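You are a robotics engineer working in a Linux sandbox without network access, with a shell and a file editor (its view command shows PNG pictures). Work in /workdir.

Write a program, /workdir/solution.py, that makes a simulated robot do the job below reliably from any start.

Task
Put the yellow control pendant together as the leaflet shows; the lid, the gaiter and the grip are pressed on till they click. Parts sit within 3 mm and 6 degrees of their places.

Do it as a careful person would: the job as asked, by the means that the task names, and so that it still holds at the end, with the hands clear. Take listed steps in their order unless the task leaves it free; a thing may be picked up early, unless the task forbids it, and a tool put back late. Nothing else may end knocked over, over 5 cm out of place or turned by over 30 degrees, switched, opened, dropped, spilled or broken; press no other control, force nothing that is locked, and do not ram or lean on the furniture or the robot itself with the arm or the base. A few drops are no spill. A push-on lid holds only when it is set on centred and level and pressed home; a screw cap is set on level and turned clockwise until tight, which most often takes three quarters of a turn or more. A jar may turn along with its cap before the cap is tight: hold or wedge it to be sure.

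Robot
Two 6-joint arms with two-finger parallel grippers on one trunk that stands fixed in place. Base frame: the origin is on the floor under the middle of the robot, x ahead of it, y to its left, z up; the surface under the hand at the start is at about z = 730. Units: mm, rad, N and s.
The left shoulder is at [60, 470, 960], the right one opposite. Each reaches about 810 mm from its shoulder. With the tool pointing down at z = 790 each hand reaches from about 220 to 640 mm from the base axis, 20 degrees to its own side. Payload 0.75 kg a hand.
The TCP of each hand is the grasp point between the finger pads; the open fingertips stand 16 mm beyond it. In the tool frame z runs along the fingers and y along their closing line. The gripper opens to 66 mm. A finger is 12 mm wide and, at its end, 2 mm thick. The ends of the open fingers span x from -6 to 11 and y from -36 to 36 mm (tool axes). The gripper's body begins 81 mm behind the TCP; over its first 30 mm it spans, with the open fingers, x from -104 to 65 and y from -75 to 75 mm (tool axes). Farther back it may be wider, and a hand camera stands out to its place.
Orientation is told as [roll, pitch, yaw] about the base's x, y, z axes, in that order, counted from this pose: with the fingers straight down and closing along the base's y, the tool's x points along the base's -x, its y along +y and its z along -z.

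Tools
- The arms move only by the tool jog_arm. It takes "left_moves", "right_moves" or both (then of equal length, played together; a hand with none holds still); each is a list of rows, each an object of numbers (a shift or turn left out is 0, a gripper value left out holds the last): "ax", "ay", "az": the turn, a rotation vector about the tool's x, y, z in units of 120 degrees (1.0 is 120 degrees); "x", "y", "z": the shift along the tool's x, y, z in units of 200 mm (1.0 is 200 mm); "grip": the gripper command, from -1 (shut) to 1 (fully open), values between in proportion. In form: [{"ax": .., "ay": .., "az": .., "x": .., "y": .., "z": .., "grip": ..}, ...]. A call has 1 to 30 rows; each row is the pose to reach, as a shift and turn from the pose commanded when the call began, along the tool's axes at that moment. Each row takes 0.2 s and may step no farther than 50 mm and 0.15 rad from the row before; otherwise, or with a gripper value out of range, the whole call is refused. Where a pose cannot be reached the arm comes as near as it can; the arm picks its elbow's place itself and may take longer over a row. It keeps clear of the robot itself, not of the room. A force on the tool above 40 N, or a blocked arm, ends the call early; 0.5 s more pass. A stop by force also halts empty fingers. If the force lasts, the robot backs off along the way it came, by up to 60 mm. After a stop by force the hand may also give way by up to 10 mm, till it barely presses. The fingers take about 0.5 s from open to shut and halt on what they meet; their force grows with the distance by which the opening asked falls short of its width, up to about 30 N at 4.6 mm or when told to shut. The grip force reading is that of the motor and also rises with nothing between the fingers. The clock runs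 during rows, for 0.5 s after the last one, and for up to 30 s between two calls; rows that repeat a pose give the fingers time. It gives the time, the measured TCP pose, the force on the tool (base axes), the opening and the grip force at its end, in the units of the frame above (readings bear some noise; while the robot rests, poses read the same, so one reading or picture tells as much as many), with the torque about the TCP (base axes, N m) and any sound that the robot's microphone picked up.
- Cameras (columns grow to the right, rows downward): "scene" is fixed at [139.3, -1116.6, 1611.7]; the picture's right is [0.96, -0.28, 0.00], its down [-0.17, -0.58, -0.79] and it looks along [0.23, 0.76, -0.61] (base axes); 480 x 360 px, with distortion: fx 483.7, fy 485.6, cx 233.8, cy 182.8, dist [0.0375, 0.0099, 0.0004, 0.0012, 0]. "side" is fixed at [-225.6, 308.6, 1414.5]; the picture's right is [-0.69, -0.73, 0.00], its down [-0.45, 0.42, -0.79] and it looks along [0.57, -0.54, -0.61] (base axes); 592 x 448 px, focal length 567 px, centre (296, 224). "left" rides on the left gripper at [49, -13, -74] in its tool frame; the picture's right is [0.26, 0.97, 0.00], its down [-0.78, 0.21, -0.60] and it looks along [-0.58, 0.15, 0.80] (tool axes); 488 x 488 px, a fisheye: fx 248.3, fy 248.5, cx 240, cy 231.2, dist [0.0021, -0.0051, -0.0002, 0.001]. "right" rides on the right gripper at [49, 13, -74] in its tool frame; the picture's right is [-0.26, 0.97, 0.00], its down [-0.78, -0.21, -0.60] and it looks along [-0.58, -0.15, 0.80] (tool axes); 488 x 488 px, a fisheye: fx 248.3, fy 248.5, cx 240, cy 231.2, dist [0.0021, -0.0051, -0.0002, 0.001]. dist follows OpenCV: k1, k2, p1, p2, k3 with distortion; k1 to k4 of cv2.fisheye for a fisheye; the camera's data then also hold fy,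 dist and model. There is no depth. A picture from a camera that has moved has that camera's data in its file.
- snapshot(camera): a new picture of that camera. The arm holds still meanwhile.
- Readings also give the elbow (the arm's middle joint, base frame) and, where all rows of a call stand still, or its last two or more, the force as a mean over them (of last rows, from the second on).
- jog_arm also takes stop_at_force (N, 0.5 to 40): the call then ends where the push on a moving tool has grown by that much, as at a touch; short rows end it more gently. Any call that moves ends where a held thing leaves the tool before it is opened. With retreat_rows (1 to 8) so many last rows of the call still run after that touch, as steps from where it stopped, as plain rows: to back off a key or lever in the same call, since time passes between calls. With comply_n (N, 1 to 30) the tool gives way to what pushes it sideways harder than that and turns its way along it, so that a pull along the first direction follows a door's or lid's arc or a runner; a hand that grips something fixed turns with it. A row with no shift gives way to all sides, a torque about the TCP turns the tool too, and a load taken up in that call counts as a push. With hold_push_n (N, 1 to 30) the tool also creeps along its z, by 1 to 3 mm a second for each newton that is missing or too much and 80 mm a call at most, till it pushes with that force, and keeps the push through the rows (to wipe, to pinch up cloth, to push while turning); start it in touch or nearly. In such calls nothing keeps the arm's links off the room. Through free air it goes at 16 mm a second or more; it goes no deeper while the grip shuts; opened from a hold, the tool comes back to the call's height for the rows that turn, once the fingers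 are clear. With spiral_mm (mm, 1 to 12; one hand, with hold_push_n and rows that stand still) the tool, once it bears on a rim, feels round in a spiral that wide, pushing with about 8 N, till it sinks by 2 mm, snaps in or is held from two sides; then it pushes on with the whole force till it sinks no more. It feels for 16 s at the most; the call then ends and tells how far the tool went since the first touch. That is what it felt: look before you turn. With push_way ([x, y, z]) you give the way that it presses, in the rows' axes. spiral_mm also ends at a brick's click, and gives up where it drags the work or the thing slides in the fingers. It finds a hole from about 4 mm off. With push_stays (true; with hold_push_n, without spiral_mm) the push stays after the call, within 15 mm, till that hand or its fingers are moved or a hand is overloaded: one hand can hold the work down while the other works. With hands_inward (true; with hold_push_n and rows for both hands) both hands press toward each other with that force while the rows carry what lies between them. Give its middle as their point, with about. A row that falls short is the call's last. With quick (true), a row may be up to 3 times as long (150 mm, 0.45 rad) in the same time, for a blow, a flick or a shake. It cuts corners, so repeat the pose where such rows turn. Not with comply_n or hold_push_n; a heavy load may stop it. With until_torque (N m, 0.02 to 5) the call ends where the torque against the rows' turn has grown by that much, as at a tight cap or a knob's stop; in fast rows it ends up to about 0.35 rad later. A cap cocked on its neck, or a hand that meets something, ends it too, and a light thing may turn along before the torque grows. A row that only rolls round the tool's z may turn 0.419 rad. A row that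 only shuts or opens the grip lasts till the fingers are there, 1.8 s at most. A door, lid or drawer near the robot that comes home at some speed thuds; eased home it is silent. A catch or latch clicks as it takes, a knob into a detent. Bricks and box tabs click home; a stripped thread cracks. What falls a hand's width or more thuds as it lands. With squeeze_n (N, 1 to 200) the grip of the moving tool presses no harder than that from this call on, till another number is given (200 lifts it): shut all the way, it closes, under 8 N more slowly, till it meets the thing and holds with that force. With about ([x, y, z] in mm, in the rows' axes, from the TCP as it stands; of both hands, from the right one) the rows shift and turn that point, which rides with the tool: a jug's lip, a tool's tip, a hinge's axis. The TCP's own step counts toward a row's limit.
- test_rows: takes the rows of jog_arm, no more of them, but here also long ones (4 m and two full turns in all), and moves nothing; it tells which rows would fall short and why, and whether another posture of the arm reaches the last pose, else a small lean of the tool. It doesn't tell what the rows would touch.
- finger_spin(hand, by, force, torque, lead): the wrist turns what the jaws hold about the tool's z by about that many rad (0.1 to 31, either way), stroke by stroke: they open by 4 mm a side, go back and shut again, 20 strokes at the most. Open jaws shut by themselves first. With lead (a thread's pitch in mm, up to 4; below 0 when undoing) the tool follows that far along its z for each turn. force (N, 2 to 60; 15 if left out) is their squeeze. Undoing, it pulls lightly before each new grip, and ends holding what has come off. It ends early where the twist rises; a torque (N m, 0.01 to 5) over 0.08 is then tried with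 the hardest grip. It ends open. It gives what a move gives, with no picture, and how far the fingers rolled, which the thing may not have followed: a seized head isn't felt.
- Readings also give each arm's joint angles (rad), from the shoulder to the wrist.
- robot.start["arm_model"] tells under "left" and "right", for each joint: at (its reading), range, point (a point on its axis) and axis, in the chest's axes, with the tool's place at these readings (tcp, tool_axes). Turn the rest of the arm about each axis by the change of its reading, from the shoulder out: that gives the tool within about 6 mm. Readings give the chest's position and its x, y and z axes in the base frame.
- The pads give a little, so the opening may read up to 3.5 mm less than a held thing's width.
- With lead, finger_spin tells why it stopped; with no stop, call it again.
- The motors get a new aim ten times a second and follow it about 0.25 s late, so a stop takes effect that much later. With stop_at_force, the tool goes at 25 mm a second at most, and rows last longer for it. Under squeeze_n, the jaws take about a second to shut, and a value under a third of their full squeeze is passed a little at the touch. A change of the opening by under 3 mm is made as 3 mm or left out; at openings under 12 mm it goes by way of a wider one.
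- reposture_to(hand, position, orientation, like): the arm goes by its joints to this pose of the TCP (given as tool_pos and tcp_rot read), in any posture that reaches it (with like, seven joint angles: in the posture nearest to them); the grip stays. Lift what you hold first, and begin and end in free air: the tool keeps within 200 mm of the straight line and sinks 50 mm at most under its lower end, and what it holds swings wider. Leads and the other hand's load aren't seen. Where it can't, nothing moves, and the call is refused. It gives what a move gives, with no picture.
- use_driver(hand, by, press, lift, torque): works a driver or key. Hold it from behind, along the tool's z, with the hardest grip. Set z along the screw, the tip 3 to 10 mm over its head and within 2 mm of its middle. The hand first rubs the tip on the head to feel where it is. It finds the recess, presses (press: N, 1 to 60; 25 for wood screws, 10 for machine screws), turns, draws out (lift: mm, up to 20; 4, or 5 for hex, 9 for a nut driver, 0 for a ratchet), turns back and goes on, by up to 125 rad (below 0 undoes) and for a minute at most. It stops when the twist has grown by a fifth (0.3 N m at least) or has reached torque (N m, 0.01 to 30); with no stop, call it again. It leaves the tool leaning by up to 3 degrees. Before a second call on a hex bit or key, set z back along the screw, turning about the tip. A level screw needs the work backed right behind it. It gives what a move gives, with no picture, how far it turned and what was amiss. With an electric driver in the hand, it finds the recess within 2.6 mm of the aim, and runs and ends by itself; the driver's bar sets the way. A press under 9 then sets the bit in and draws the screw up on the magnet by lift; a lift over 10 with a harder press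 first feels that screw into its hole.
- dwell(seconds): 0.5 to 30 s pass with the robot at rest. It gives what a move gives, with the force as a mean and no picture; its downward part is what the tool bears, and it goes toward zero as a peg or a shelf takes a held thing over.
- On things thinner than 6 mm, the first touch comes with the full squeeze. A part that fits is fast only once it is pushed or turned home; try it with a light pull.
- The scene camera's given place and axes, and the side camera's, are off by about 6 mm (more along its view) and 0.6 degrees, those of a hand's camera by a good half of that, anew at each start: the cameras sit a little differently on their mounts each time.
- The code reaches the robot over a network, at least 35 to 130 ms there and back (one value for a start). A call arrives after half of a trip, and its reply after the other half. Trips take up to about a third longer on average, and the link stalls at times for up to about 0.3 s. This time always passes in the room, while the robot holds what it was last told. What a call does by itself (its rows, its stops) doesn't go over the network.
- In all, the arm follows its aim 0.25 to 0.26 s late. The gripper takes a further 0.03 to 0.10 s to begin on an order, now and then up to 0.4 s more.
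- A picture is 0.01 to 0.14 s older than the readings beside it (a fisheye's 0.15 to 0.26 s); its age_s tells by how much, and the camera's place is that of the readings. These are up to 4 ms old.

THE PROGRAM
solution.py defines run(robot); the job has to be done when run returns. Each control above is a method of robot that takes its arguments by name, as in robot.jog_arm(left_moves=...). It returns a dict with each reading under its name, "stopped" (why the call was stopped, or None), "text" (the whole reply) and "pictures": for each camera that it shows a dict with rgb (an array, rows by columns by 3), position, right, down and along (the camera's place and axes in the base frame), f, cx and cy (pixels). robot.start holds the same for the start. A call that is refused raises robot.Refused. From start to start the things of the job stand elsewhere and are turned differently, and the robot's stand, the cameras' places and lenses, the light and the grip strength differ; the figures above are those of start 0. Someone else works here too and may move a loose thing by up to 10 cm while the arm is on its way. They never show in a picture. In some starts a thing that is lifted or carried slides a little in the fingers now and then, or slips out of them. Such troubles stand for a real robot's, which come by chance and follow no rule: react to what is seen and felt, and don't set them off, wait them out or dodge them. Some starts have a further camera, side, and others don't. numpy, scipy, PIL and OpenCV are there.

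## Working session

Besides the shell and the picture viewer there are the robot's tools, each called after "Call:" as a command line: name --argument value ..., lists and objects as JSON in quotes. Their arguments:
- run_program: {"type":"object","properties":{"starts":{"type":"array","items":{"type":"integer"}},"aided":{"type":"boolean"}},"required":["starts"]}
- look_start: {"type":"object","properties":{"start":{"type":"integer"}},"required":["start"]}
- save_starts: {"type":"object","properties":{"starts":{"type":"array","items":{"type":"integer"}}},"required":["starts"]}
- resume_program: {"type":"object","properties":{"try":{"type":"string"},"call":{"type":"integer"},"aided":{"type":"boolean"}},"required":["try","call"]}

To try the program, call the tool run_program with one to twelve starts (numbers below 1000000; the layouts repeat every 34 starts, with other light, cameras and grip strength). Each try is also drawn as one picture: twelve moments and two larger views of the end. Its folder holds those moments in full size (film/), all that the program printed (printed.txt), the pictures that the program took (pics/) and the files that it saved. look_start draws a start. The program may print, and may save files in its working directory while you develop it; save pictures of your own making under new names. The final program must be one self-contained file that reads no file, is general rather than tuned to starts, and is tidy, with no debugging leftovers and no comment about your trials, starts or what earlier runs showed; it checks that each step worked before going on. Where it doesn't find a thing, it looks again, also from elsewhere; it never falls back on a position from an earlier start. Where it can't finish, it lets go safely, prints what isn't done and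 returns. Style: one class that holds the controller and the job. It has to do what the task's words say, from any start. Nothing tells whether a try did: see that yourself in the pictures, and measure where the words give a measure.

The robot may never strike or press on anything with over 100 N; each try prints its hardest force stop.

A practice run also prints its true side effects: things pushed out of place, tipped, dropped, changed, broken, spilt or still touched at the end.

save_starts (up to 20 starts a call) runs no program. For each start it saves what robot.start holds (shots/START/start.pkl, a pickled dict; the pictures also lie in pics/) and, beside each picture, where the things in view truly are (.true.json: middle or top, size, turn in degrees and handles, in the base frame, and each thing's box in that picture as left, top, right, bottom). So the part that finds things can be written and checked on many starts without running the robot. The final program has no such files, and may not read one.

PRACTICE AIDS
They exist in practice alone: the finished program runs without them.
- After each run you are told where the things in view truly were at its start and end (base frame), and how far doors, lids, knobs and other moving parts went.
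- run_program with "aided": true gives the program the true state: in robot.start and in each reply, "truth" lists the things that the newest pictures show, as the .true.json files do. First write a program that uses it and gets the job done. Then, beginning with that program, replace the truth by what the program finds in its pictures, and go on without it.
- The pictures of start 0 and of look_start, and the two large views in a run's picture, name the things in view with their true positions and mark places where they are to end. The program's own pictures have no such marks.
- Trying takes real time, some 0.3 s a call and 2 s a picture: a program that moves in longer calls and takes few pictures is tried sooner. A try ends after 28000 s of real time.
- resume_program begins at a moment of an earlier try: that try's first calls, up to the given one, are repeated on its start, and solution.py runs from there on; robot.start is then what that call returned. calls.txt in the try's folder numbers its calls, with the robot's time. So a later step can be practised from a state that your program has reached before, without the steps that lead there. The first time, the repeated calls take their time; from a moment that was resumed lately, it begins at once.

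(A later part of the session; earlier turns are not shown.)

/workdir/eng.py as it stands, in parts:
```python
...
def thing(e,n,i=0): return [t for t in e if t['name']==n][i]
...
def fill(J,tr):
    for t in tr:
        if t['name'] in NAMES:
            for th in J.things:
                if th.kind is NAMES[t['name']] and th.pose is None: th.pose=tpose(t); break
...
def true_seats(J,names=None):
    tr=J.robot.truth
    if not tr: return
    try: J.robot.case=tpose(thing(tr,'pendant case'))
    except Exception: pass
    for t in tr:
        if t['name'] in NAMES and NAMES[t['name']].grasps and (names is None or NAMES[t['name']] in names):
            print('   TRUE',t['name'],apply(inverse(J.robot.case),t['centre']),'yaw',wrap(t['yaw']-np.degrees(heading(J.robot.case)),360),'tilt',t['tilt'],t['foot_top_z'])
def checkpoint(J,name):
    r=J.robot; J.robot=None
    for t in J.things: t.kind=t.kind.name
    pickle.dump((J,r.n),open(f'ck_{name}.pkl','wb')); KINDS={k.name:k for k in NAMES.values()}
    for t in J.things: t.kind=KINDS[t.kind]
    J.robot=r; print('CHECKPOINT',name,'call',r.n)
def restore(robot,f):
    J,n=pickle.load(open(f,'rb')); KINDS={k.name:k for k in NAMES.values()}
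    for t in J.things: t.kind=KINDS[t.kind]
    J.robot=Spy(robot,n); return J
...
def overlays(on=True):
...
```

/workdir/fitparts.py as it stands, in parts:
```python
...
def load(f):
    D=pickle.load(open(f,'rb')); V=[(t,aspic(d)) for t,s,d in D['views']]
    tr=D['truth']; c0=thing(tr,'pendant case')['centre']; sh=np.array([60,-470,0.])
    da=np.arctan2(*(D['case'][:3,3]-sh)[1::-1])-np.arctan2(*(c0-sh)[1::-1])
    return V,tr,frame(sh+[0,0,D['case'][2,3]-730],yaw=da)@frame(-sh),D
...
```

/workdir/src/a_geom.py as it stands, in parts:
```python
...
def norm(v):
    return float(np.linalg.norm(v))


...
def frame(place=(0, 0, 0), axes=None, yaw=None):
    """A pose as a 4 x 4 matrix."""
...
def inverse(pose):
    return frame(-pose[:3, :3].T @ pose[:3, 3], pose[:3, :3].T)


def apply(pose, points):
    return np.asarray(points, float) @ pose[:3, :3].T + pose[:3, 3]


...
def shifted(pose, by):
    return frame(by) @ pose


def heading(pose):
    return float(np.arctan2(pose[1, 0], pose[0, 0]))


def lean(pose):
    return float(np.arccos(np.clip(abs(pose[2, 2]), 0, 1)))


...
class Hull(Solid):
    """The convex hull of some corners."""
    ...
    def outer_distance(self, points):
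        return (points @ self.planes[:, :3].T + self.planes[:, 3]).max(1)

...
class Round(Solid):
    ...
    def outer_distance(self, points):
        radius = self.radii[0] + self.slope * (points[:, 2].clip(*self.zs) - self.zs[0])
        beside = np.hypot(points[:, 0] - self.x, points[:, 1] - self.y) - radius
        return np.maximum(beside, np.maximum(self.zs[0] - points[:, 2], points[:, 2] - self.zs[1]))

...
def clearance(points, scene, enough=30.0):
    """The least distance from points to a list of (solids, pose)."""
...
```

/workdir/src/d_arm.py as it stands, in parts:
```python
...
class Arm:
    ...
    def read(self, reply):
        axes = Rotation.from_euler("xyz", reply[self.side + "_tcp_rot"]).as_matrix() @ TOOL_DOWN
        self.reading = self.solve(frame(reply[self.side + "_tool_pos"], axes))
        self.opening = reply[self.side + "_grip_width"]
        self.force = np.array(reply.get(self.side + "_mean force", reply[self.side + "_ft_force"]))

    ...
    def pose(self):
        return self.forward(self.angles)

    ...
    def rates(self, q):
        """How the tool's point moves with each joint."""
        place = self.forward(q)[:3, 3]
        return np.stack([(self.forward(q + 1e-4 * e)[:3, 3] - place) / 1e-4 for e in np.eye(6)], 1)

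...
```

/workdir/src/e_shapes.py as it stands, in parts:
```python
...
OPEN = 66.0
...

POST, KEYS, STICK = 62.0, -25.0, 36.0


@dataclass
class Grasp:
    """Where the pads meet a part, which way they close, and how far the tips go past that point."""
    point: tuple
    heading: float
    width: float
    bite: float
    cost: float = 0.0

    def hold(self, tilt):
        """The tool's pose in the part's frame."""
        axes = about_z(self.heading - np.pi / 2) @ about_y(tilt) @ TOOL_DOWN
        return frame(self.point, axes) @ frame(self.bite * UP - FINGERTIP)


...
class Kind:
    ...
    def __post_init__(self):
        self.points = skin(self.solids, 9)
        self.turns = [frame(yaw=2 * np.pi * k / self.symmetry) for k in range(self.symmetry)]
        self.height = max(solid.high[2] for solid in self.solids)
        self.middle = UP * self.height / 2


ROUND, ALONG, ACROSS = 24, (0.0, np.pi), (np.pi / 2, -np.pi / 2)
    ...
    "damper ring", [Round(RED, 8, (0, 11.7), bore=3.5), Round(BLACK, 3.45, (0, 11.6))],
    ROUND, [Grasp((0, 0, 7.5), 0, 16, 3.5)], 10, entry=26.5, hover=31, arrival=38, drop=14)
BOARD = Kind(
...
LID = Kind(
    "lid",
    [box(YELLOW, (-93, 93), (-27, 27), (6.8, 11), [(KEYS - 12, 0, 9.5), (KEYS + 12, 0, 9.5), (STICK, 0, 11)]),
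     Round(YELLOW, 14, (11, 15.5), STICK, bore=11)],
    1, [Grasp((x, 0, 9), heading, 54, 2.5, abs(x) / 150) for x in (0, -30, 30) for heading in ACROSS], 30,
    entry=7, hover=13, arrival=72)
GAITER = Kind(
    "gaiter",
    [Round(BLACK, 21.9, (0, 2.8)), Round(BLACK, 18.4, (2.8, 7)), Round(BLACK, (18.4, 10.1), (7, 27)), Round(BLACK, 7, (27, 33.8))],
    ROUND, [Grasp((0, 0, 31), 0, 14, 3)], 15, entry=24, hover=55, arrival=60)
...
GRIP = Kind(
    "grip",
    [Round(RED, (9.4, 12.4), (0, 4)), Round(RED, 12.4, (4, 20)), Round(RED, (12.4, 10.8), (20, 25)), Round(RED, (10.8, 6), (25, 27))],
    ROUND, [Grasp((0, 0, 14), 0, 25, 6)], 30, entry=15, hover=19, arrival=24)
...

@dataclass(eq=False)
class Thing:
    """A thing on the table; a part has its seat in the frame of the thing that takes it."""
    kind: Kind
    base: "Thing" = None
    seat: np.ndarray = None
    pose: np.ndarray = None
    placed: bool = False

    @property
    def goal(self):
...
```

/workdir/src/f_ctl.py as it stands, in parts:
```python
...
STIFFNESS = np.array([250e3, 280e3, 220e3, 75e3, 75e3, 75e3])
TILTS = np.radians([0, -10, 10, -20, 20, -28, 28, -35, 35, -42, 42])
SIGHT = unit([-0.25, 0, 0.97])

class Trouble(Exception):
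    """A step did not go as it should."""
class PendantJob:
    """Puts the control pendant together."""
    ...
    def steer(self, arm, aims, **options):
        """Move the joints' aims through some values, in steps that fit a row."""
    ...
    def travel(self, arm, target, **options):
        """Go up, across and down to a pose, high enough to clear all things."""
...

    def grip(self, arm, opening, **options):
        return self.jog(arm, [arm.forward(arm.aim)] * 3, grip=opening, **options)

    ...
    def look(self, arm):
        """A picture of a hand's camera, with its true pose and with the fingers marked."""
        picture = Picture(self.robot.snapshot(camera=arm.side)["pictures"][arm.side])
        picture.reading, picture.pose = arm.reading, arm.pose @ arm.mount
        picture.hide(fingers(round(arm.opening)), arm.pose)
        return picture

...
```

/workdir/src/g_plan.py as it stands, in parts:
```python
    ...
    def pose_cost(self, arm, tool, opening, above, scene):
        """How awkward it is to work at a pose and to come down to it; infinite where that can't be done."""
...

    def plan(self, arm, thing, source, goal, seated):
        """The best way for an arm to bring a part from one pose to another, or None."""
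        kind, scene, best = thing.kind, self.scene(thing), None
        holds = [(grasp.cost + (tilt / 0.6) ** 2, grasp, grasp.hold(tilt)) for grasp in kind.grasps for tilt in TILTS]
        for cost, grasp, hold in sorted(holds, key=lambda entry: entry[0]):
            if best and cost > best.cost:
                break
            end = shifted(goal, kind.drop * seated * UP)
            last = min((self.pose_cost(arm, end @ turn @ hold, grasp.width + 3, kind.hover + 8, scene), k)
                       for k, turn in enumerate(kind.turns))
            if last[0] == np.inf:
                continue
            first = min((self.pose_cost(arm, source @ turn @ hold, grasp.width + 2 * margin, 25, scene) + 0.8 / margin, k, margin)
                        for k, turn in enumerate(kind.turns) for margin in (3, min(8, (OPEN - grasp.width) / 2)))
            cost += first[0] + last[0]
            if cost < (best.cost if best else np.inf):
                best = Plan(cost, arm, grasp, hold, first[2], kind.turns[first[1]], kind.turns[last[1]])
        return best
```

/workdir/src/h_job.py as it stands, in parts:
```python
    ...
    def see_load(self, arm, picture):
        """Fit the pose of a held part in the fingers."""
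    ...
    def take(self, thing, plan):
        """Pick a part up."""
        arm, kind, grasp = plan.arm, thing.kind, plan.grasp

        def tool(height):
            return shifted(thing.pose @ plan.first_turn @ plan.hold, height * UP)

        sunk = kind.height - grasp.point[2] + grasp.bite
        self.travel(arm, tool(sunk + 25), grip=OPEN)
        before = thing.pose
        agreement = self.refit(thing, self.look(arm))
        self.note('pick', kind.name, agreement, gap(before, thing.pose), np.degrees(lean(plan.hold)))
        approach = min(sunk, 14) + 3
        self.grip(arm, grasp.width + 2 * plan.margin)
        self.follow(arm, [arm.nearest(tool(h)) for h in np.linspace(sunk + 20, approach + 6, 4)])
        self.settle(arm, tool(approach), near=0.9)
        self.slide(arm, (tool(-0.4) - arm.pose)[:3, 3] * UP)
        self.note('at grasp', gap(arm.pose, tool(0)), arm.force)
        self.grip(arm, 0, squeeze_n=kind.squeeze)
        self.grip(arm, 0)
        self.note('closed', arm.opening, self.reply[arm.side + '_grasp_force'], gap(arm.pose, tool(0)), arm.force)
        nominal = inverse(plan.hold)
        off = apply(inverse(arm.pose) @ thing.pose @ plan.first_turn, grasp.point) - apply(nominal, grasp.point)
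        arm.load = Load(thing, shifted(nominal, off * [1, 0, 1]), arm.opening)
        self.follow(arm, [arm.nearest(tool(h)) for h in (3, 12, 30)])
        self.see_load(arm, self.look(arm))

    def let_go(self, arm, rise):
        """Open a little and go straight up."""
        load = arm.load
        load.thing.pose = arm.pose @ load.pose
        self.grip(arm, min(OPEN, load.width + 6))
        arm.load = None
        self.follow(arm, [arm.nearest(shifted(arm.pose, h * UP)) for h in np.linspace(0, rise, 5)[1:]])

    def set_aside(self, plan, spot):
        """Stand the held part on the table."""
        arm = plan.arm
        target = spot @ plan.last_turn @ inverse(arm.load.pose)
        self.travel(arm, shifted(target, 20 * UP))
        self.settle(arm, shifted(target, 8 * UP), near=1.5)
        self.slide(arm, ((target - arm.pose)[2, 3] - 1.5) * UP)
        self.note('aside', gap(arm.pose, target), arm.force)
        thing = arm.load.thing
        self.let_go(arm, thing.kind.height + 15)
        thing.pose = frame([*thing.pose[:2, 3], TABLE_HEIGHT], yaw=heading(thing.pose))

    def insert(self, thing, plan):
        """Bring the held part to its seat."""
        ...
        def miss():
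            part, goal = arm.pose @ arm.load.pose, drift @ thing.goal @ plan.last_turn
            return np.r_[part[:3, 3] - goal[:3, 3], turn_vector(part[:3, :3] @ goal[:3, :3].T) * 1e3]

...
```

View /workdir/v/a.png

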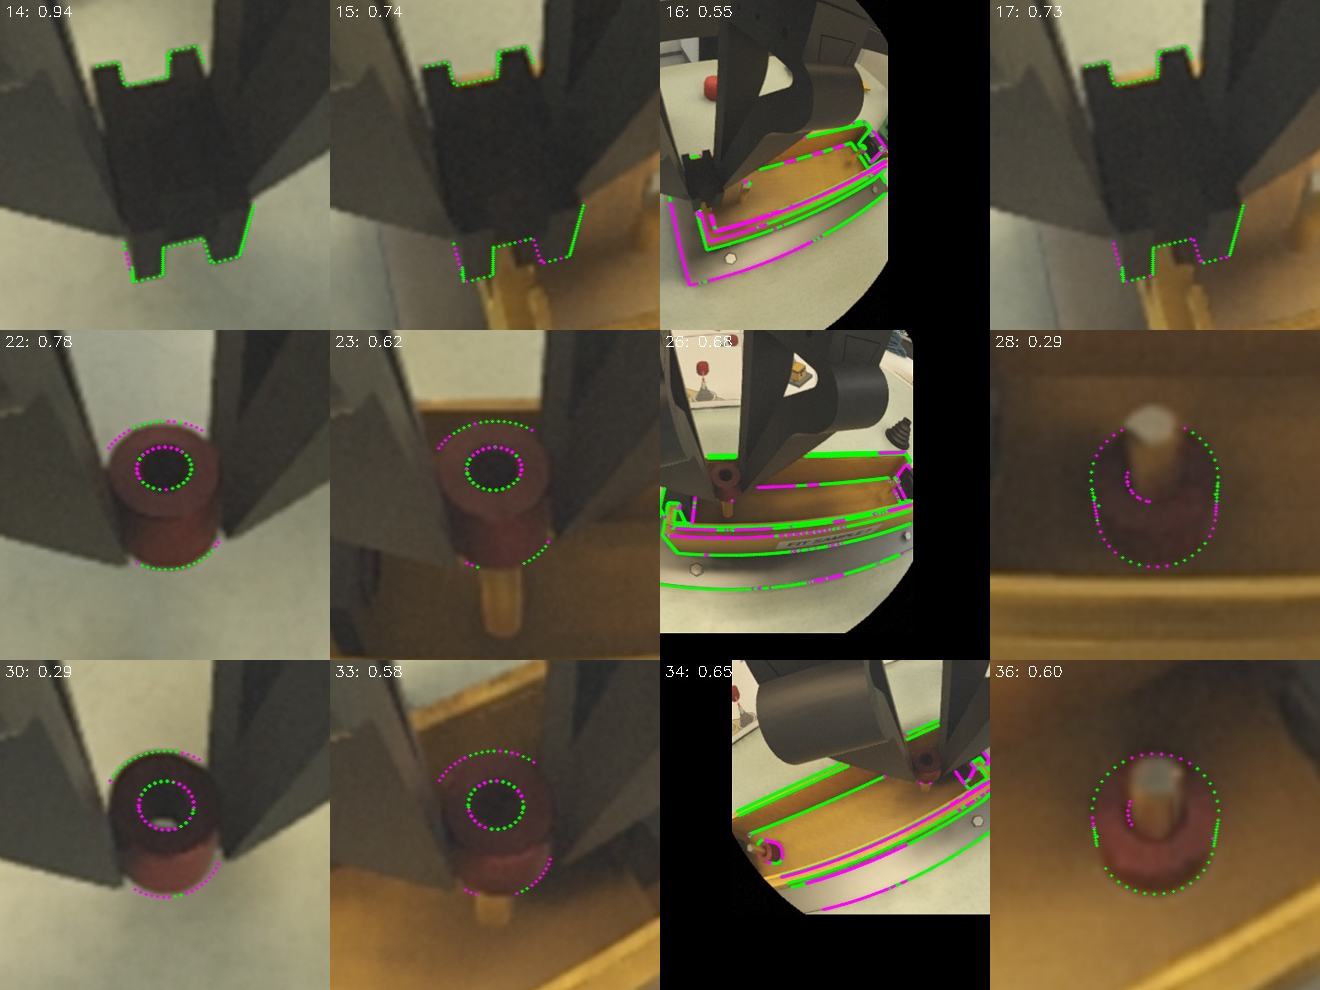

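```bash
cd /workdir && python - <<'E'
s=open('src/e_shapes.py').read()
s=s.replace('''    cost: float = 0.0

    def hold''','''    cost: float = 0.0
    seats: bool = True

    def hold''')
s=s.replace('''        self.middle = UP * self.height / 2
''','''        self.middle = UP * self.height / 2
        self.holds = [Hold(grasp, grasp.pose(tilt), grasp.cost + (tilt / 0.6) ** 2) for grasp in self.grasps for tilt in TILTS]
''')
s=s.replace("def hold(self, tilt)","def pose(self, tilt)")
s=s.replace('''@dataclass
class Kind:''','''@dataclass(eq=False)
class Hold:
    """A grasp at some tilt, with the tool's pose in the part's frame."""
    grasp: Grasp
    pose: np.ndarray
    cost: float


@dataclass
class Kind:''')
s=s.replace("POST, KEYS, STICK = 62.0, -25.0, 36.0","POST, KEYS, STICK = 62.0, -25.0, 36.0\nTILTS = np.radians([0, -10, 10, -20, 20, -28, 28, -35, 35, -42, 42])")
i=s.index('@dataclass\nclass Plan')
s=s[:i]+'''@dataclass
class Plan:
    """How an arm takes a part and sets it down, with the part's turn at both ends; with no spot it goes to its seat."""
    cost: float
    arm: Arm
    hold: Hold
    margin: float
    first_turn: np.ndarray
    last_turn: np.ndarray
    spot: np.ndarray = None
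'''
s=s.replace("ROUND, [Grasp((0, 0, 7.5), 0, 16, 3.5)], 10,","ROUND, [Grasp((0, 0, 7.5), 0, 16, 3.5)], 5,")
open('src/e_shapes.py','w').write(s)
s=open('src/f_ctl.py').read()
s=s.replace("TILTS = np.radians([0, -10, 10, -20, 20, -28, 28, -35, 35, -42, 42])\n","")
s=s.replace('''    def grip(self, arm, opening''','''    def park(self, arm):
        if norm(arm.pose[:3, 3] - PARKS[arm.side]) > 30:
            self.travel(arm, frame(PARKS[arm.side], TOOL_DOWN), grip=OPEN)

    def press(self, arm, forces):
        """Push straight down with each of some forces in turn, and ease off; tells whether that clicked."""
        rest = arm.aim
        lead = arm.rates(arm.angles).T @ -UP / STIFFNESS
        start, clicked = arm.pose, False
        for force in forces:
            self.steer(arm, np.linspace(arm.aim, rest + force * lead, 5)[1:])
            clicked = "click" in self.reply["text"]
            self.note('press', force, (arm.pose - start)[:3, 3], gap(start, arm.pose)[3:] * 1e3, arm.force, arm.opening)
            if clicked or self.reply["stopped"]:
                break
        self.steer(arm, np.linspace(arm.aim, rest, 4)[1:])
        self.note('eased', (arm.pose - start)[:3, 3], arm.force)
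        return clicked

    def grip(self, arm, opening''')
s=s.replace("SIGHT = ","PARKS = {\"left\": (330, 300, 950), \"right\": (330, -330, 950)}\nSIGHT = ")
open('src/f_ctl.py','w').write(s)

s=open('src/g_plan.py').read()
i=s.index('    def plan(')
s=s[:i]+'''    def ways(self, arm, kind, pose, holds, scene, above, margins):
        """For each hold that the arm can have on a part at a pose: its cost, the part's turn and the fingers' margin."""
        found = {}
        for hold in holds:
            width = hold.grasp.width
            cost, k, margin = min((self.pose_cost(arm, pose @ turn @ hold.pose, width + 2 * margin, above, scene) - margin / 25, k, margin)
                                  for k, turn in enumerate(kind.turns) for margin in {min(m, (OPEN - width) / 2) for m in margins})
            if cost < np.inf:
                found[hold] = cost, kind.turns[k], margin
        return found

    def free_spots(self, thing, scene):
        """Poses in which a part can stand on the table, clear of other things, the best placed first."""
        kind = thing.kind
        places = [(x, y, TABLE_HEIGHT) for x in range(215, 560, 25) for y in range(-400, 200, 25)]
        yaws = np.arange(0, 2 * np.pi / kind.symmetry - 0.01, np.pi / 8)
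        for place in sorted(places, key=lambda place: norm(np.subtract(place[:2], RELAY))):
            for yaw in yaws:
                spot = frame(place, yaw=yaw)
                points = apply(spot, kind.points)
                if self.table.outer_distance(points).max() < 0 and clearance(points, scene, 13) > 12:
                    yield spot

    def plan(self, thing):
        """The next move of a part: to its seat if an arm can do that well, or else to a better spot on the table."""
        kind, scene = thing.kind, self.scene(thing)

        def picks(arm, pose, holds):
            return self.ways(arm, kind, pose, holds, scene, 25, (3, 8))

        def moves(arm, first, last, spot=None):
            return [Plan(hold.cost + first[hold][0] + last[hold][0], arm, hold, first[hold][2], first[hold][1], last[hold][1], spot)
                    for hold in first if hold in last]

        def best(plans):
            return min(plans, key=lambda plan: plan.cost, default=None)

        starts = {arm: picks(arm, thing.pose, kind.holds) for arm in self.arms}
        seats = self.ways(self.right, kind, shifted(thing.goal, kind.drop * UP),
                          [hold for hold in kind.holds if hold.grasp.seats], scene, kind.hover + 8, (1.5,))
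        if not seats:
            raise Trouble(f"the seat of the {kind.name} is out of reach")
        ideal = min(hold.cost + way[0] for hold, way in seats.items())
        plans = moves(self.right, starts[self.right], seats)
        tried = 0
        for spot in self.free_spots(thing, scene) if any(starts.values()) else ():
            if plans and best(plans).cost < ideal + DETOUR + tried / 40:
                break
            second = best(moves(self.right, picks(self.right, spot, seats), seats))
            for arm in self.arms if second else ():
                first = best(moves(arm, starts[arm], self.ways(arm, kind, spot, starts[arm], scene, 25, (3,)), spot))
                if first:
                    first.cost += second.cost + DETOUR
                    plans.append(first)
            tried += 1
        if not plans:
            raise Trouble(f"the {kind.name} is out of reach")
        return best(plans)
'''
open('src/g_plan.py','w').write(s)
s=open('src/f_ctl.py').read()
s=s.replace("SIGHT = ","RELAY = (300, -30)\nDETOUR = 1.0\nSIGHT = ")
open('src/f_ctl.py','w').write(s)
s=open('src/h_job.py').read()
s=s.replace("plan.arm, thing.kind, plan.grasp","plan.arm, thing.kind, plan.hold.grasp").replace("@ plan.hold,","@ plan.hold.pose,").replace("lean(plan.hold)","lean(plan.hold.pose)").replace("inverse(plan.hold)","inverse(plan.hold.pose)")
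s=s.replace("def set_aside(self, plan, spot):","def set_aside(self, plan):").replace("target = spot @","target = plan.spot @")
s=s.replace('''        self.look(arm)
        self.let_go(arm, kind.arrival + 10)''','''        else:
            if kind in (LID, GAITER, GRIP):
                self.press(arm, (5, 10, 15, 20, 25, 30))
                self.note('pressed', miss())
        self.see_load(arm, self.look(arm))
        self.note('end', miss())
        self.let_go(arm, kind.arrival + 10)''')
s+='''
    def mark_table(self):
        """The table surely reaches over all that stands on it."""
        feet = np.vstack([apply(thing.pose, thing.kind.points) for thing in self.things
                          if thing.pose is not None and thing is not self.board])
        self.table = Hull(TABLE, [(x, y, z) for x, y in feet[ConvexHull(feet[:, :2]).vertices, :2] for z in (0, 2000)])
'''
open('src/h_job.py','w').write(s)
E
cat > t9.py <<'E'
from eng import *
import time,sys
T=pickle.load(open('truth_all.pkl','rb'))
class R: pass
def job(s):
    r=R(); r.start=pickle.load(open(f'shots/{s}/start.pkl','rb')); J=PendantJob(r); fill(J,T[s]); J.mark_table(); return J
if __name__=='__main__':
  for s in (map(int,sys.argv[1:]) if sys.argv[1:] else range(34)):
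    J=job(s); out=[]; t0=time.time()
    for p in J.parts:
        o=p.kind.name[-4:]
        try:
            for k in range(3):
                pl=J.plan(p); o+=' %s%.1f/%d'%(pl.arm.side[0],pl.cost,round(np.degrees(lean(pl.hold.pose))))
                if pl.spot is None: break
                p.pose=pl.spot; o+='>(%d,%d,%d)'%(*pl.spot[:2,3],np.degrees(heading(pl.spot)))
            if k or pl.cost>1.5: out.append(o)
        except Trouble as e: out.append(o+' XXX '+str(e)[:10])
        p.pose=p.goal
    print(s,'%.0fs'%(time.time()-t0),' | '.join(out),flush=True)
E
python t9.py
```

```text
0 7s oard XXX the joysti | sket l3.4/28>(465,-50,0) r0.9/10
1 8s mmet r1.5/28 | oard l0.5/10>(315,-25,45) r-0.2/0 | sket l1.7/0>(315,50,90) r0.8/10
2 4s mmet XXX the slot g | oard l1.1/20>(415,0,-67) r-0.1/10 | sket XXX the gasket
3 5s oard l0.4/0>(290,-25,45) r-0.2/0 | sket l1.6/10>(290,-75,67) r0.6/0 | lid r1.6/20
4 7s oard l1.4/20>(340,0,-112) r-0.3/0 | sket l1.9/0>(340,75,90) r0.9/10
5 5s oard XXX the joysti | sket l1.6/10>(290,-100,90) r0.6/0
6 5s 
7 19s oard r1.8/28>(365,-175,157) r-0.2/10 | sket XXX the gasket | lid l1.8/0>(315,100,90) r1.2/10
8 12s oard XXX the joysti | sket l2.4/20>(390,-125,90) r0.6/0
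9 9s oard l0.5/0>(315,-25,67) r-0.2/0 | sket l3.3/20>(515,-25,90) r1.4/10
10 5s oard l1.0/10>(365,-25,67) r0.3/0 | sket XXX the gasket | lid l1.7/10>(365,0,90) r0.9/0
11 7s oard l0.7/10>(365,-25,180) r-0.3/0 | sket l3.2/28>(390,-25,0) r0.8/10
12 26s oard l0.6/10>(340,-25,22) r-0.1/10 | sket XXX the gasket
13 8s mmet r1.7/28 | ring XXX the damper | oard l1.2/10>(415,50,-67) r0.3/20 | sket l3.3/10>(465,50,0) r2.1/28
14 34s oard XXX the joysti | sket l3.2/28>(340,-200,90) r0.6/0 | lid r1.6/20 | grip r1.5/35
15 6s oard l0.5/10>(290,-75,67) r-0.3/0
16 6s oard l0.4/10>(315,-75,90) r-0.3/0 | sket l1.5/0>(290,-50,90) r0.6/0 | lid r1.7/28
17 4s mmet r2.5/35 | oard l1.3/20>(390,-75,157) r0.0/10 | sket XXX the gasket
18 7s oard l1.8/28>(365,-75,-90) r-0.3/0 | sket XXX the gasket | lid r1.7/20
19 6s oard l0.3/0>(290,-50,112) r-0.3/0 | sket l1.5/0>(265,-25,90) r0.6/0 | lid r1.6/20
20 28s ring XXX the damper | oard XXX the joysti | sket l2.8/28>(365,-175,90) r0.7/0 | lid l1.8/0>(365,75,-90) r1.2/10
21 4s oard l1.4/20>(415,-25,-112) r-0.2/10 | ypad XXX the keypad | sket XXX the gasket | lid r1.9/28
22 5s sket l1.5/0>(315,-25,67) r0.6/0
23 10s oard l1.2/28>(290,-175,112) r-0.3/0 | sket l2.1/20>(290,-175,90) r0.6/0
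24 6s oard XXX the joysti | sket XXX the gasket | lid r1.8/28
25 9s sket l2.6/20>(340,-150,90) r0.6/0
26 9s mmet r2.0/28 | oard l1.8/28>(440,0,-90) r0.0/10 | sket l2.4/20>(390,-125,90) r0.8/10
27 8s mmet r1.7/28 | oard l1.1/20>(365,-75,67) r-0.1/0 | sket XXX the gasket
28 5s 
29 9s oard l1.2/0>(415,50,157) r0.6/20 | sket l2.2/10>(415,100,45) r1.3/20
30 6s oard l0.5/10>(315,-50,45) r-0.3/0
31 6s oard l1.0/10>(315,-50,112) r-0.3/0 | sket l1.6/10>(315,-75,90) r0.6/0 | lid l1.5/0>(315,-25,90) r0.6/0
32 6s sket l1.8/10>(390,-50,112) r0.7/10
33 6s oard l0.5/0>(315,-25,67) r-0.2/0 | sket l1.6/10>(290,-75,67) r0.6/0
```

```bash
cd /workdir && cat > solution.py <<'E'
import sys; sys.path.insert(0,'/workdir')
from eng import *
overlays()
def run(robot):
    J=restore(robot,'/workdir/runs/012_start9/ck_3.pkl'); J.mark_table()
    for i,p in list(enumerate(J.parts))[4:]:
        for k in range(3):
            pl=J.plan(p); print('PLAN',p.kind.name,pl.arm.side,pl.cost,pl.hold.grasp,np.degrees(lean(pl.hold.pose)),None if pl.spot is None else (pl.spot[:2,3],np.degrees(heading(pl.spot))))
            J.park(J.left if pl.arm is J.right else J.right)
            J.take(p,pl)
            if pl.spot is None: break
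            J.set_aside(pl)
        J.insert(p,pl); true_seats(J,[p.kind]); checkpoint(J,str(i))
    J.park(J.right)
E
python -c "import solution"; tail -3 runs/012_start9/calls.txt
```

```text
164 296.5 s jog_arm
165 297.9 s jog_arm
166 298.0 s snapshot
```

Call:
resume_program --try "012_start9" --call 166 --aided true

```text
start 9: the program ran to its end; ended at 817 s after 286 calls; force stops 0; side effects: none; picture: runs/013_start9/film.png
truly, at the start (base frame, mm): pendant case middle [420.0, -120.0, 754.0], turned -93.0 degrees; slot grommet middle [305.0, -92.0, 739.0], turned 56.0 degrees; damper ring middle [305.0, -226.0, 736.0], turned -5.0 degrees; slot grommet middle [420.0, -288.0, 739.0], turned 146.0 degrees; damper ring middle [532.0, -399.0, 736.0], turned -166.0 degrees; joystick board middle [400.0, 126.0, 779.0], turned -76.0 degrees; rubber keypad middle [412.0, -349.0, 744.0], turned -92.0 degrees; lid gasket middle [508.0, 139.0, 744.0], turned -88.0 degrees; clamp collar middle [256.0, -299.0, 734.0], turned 2.0 degrees; pendant lid middle [269.0, 81.0, 738.0], turned -102.0 degrees; stick gaiter middle [506.0, -297.0, 747.0], turned -117.0 degrees; stick grip middle [279.0, -152.0, 743.0], turned 17.0 degrees; wooden board rest middle [470.0, 138.0, 736.0], turned -88.0 degrees; pendant leaflet middle [672.0, -84.0, 863.0], turned -89.0 degrees
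truly, at the end (base frame, mm): pendant case middle [420.0, -120.0, 754.0], turned -93.0 degrees; slot grommet middle [424.0, -30.0, 765.0], turned -93.0 degrees; damper ring middle [422.0, -58.0, 752.0], turned 77.0 degrees; slot grommet middle [415.0, -210.0, 765.0], turned -93.0 degrees; damper ring middle [417.0, -182.0, 752.0], turned 54.0 degrees; joystick board middle [419.0, -120.0, 795.0], turned -93.0 degrees; rubber keypad middle [421.0, -94.0, 774.0], turned 87.0 degrees; lid gasket middle [419.0, -120.0, 779.0], turned -93.0 degrees; clamp collar middle [418.0, -154.0, 794.0], turned -4.0 degrees; pendant lid middle [420.0, -120.0, 782.0], turned -92.0 degrees; stick gaiter middle [418.0, -155.0, 803.0], turned 116.0 degrees; stick grip middle [416.0, -155.0, 834.0], turned 131.0 degrees; wooden board rest middle [468.0, 138.0, 736.0], turned -88.0 degrees; pendant leaflet middle [672.0, -84.0, 863.0], turned -89.0 degrees
7 -0.5  23.83 -5.65 -0.28 -0.15]
[751.0] down 6 [ 0.86  0.92  7.16 -3.23 -4.   -2.09] [-0.7  1.   0.9] None 50.2
[752.1] down 2 [ 0.07  0.75  1.54 -2.87 -1.79 -1.67] [0.1 0.4 1.6] None 50.2
[753.1] down 1 [-0.12  0.72  1.26 -4.86 -1.73 -1.39] [0.5 0.7 0.9] None 50.2
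[754.1] down -2 [ 0.29  0.87 -0.87 -2.88 -3.73 -1.44] [ 0.1 -0.3  3.3] None 50.2
  fit#56 [754.1] load 0.486 [-0.35  0.71  1.08  7.81 -3.51 -1.82]
[754.1] end [  1.     1.19   0.22  -6.83 -11.33  -3.25]
  fit#57 [758.7] work 0.465 [-0.92  0.06  3.52  1.13 -3.08  4.53]
  fit#58 [758.7] placed 0.684 [-0.25  0.07  0.15 -0.    0.03  0.  ]
   TRUE clamp collar [34.06 -0.22 64.  ] yaw 89.0 tilt 1 [789.0, 799.0]
CHECKPOINT 9 call 421
PLAN grip right -0.37931643561730305 Grasp(point=(0, 0, 14), heading=0, width=25, bite=6, cost=0.0, seats=True) 0.0 None
[758.7] travel right [ 279.94 -150.23  797.5 ] 1 26.4
  fit#59 [764.8] pick grip 0.971 [-0.19 -3.12 -0.04  0.   -0.    0.  ] 0
[773.6] at grasp [-0.51 -0.18 -0.88 -0.    0.    0.01] [0.5 0.3 0.1]
[776.2] closed 20.9 32.5 [-0.15 -0.18 -1.1  -0.    0.01  0.  ] [0.63 0.45 5.  ]
  fit#60 [777.6] load 0.584 [ -0.09  -0.88  -0.4  -45.8   -2.02  -0.06]
[777.6] travel right [ 416.63 -160.9   865.57] 2 30.0
  fit#61 [789.1] load 0.949 [ 0.13  0.73  0.33 39.89  6.58 -0.45]
  fit#62 [789.1] work 0.6 [-1.01 -0.11  3.22  1.17 -2.3   5.02]
[789.1] hover [  1.2   -0.97  15.95   5.4  -41.59   1.46]
[791.9]     [ -0.26  -0.69  18.14   3.   -10.29  -2.05]
[794.3]     [-0.02 -0.4  18.63  0.33 -3.14 -2.5 ]
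[796.7]     [-0.24 -0.44 18.24 -1.61 -2.06 -2.57]
[799.1]     [ 0.22  0.24 18.63 -1.53 -0.09 -2.73]
[801.5]     [ 0.24  0.28 19.82  0.39 -1.2  -2.74]
  fit#63 [801.5] load 0.948 [-0.02  0.08  0.08  1.59  3.33 -0.05]
  fit#64 [801.5] work 0.588 [-1.06  0.19  3.24  0.73 -2.05  3.78]
[801.5] hover [ 0.03  0.29 19.9   3.34 -3.4  -1.54]
[803.0] down 16 [ 0.04  0.57 16.58  5.36 -5.41 -1.1 ] [-0.4 -0.2  0.5] None 23.9
[804.0] down 12 [ 0.22  0.75 12.17  3.48 -5.21 -0.8 ] [0.6 1.6 1.3] None 23.9
[805.0] down 6 [ 0.84  0.89  9.36  4.45 -7.16 -0.49] [-0.6 -1.2  6.5] None 23.9
[805.0] BLOCKED
  fit#65 [805.0] load 0.941 [-0.03 -0.04  0.03 -3.2   2.27 -0.06]
[805.0] end [ 0.81  0.93  9.39  6.9  -4.1  -0.53]
  fit#66 [809.4] work 0.679 [-0.8   0.64  3.41 12.76 -3.75  3.88]
  fit#67 [809.4] placed 0.943 [-0.19 -0.7  -0.25 -0.01  0.01 -0.  ]
   TRUE stick grip [ 35.16  -2.16 104.  ] yaw -136.0 tilt 1 [820.0, 847.0]
CHECKPOINT 10 call 451
[809.4] travel right [ 330. -330.  950.] 1 30.0
```

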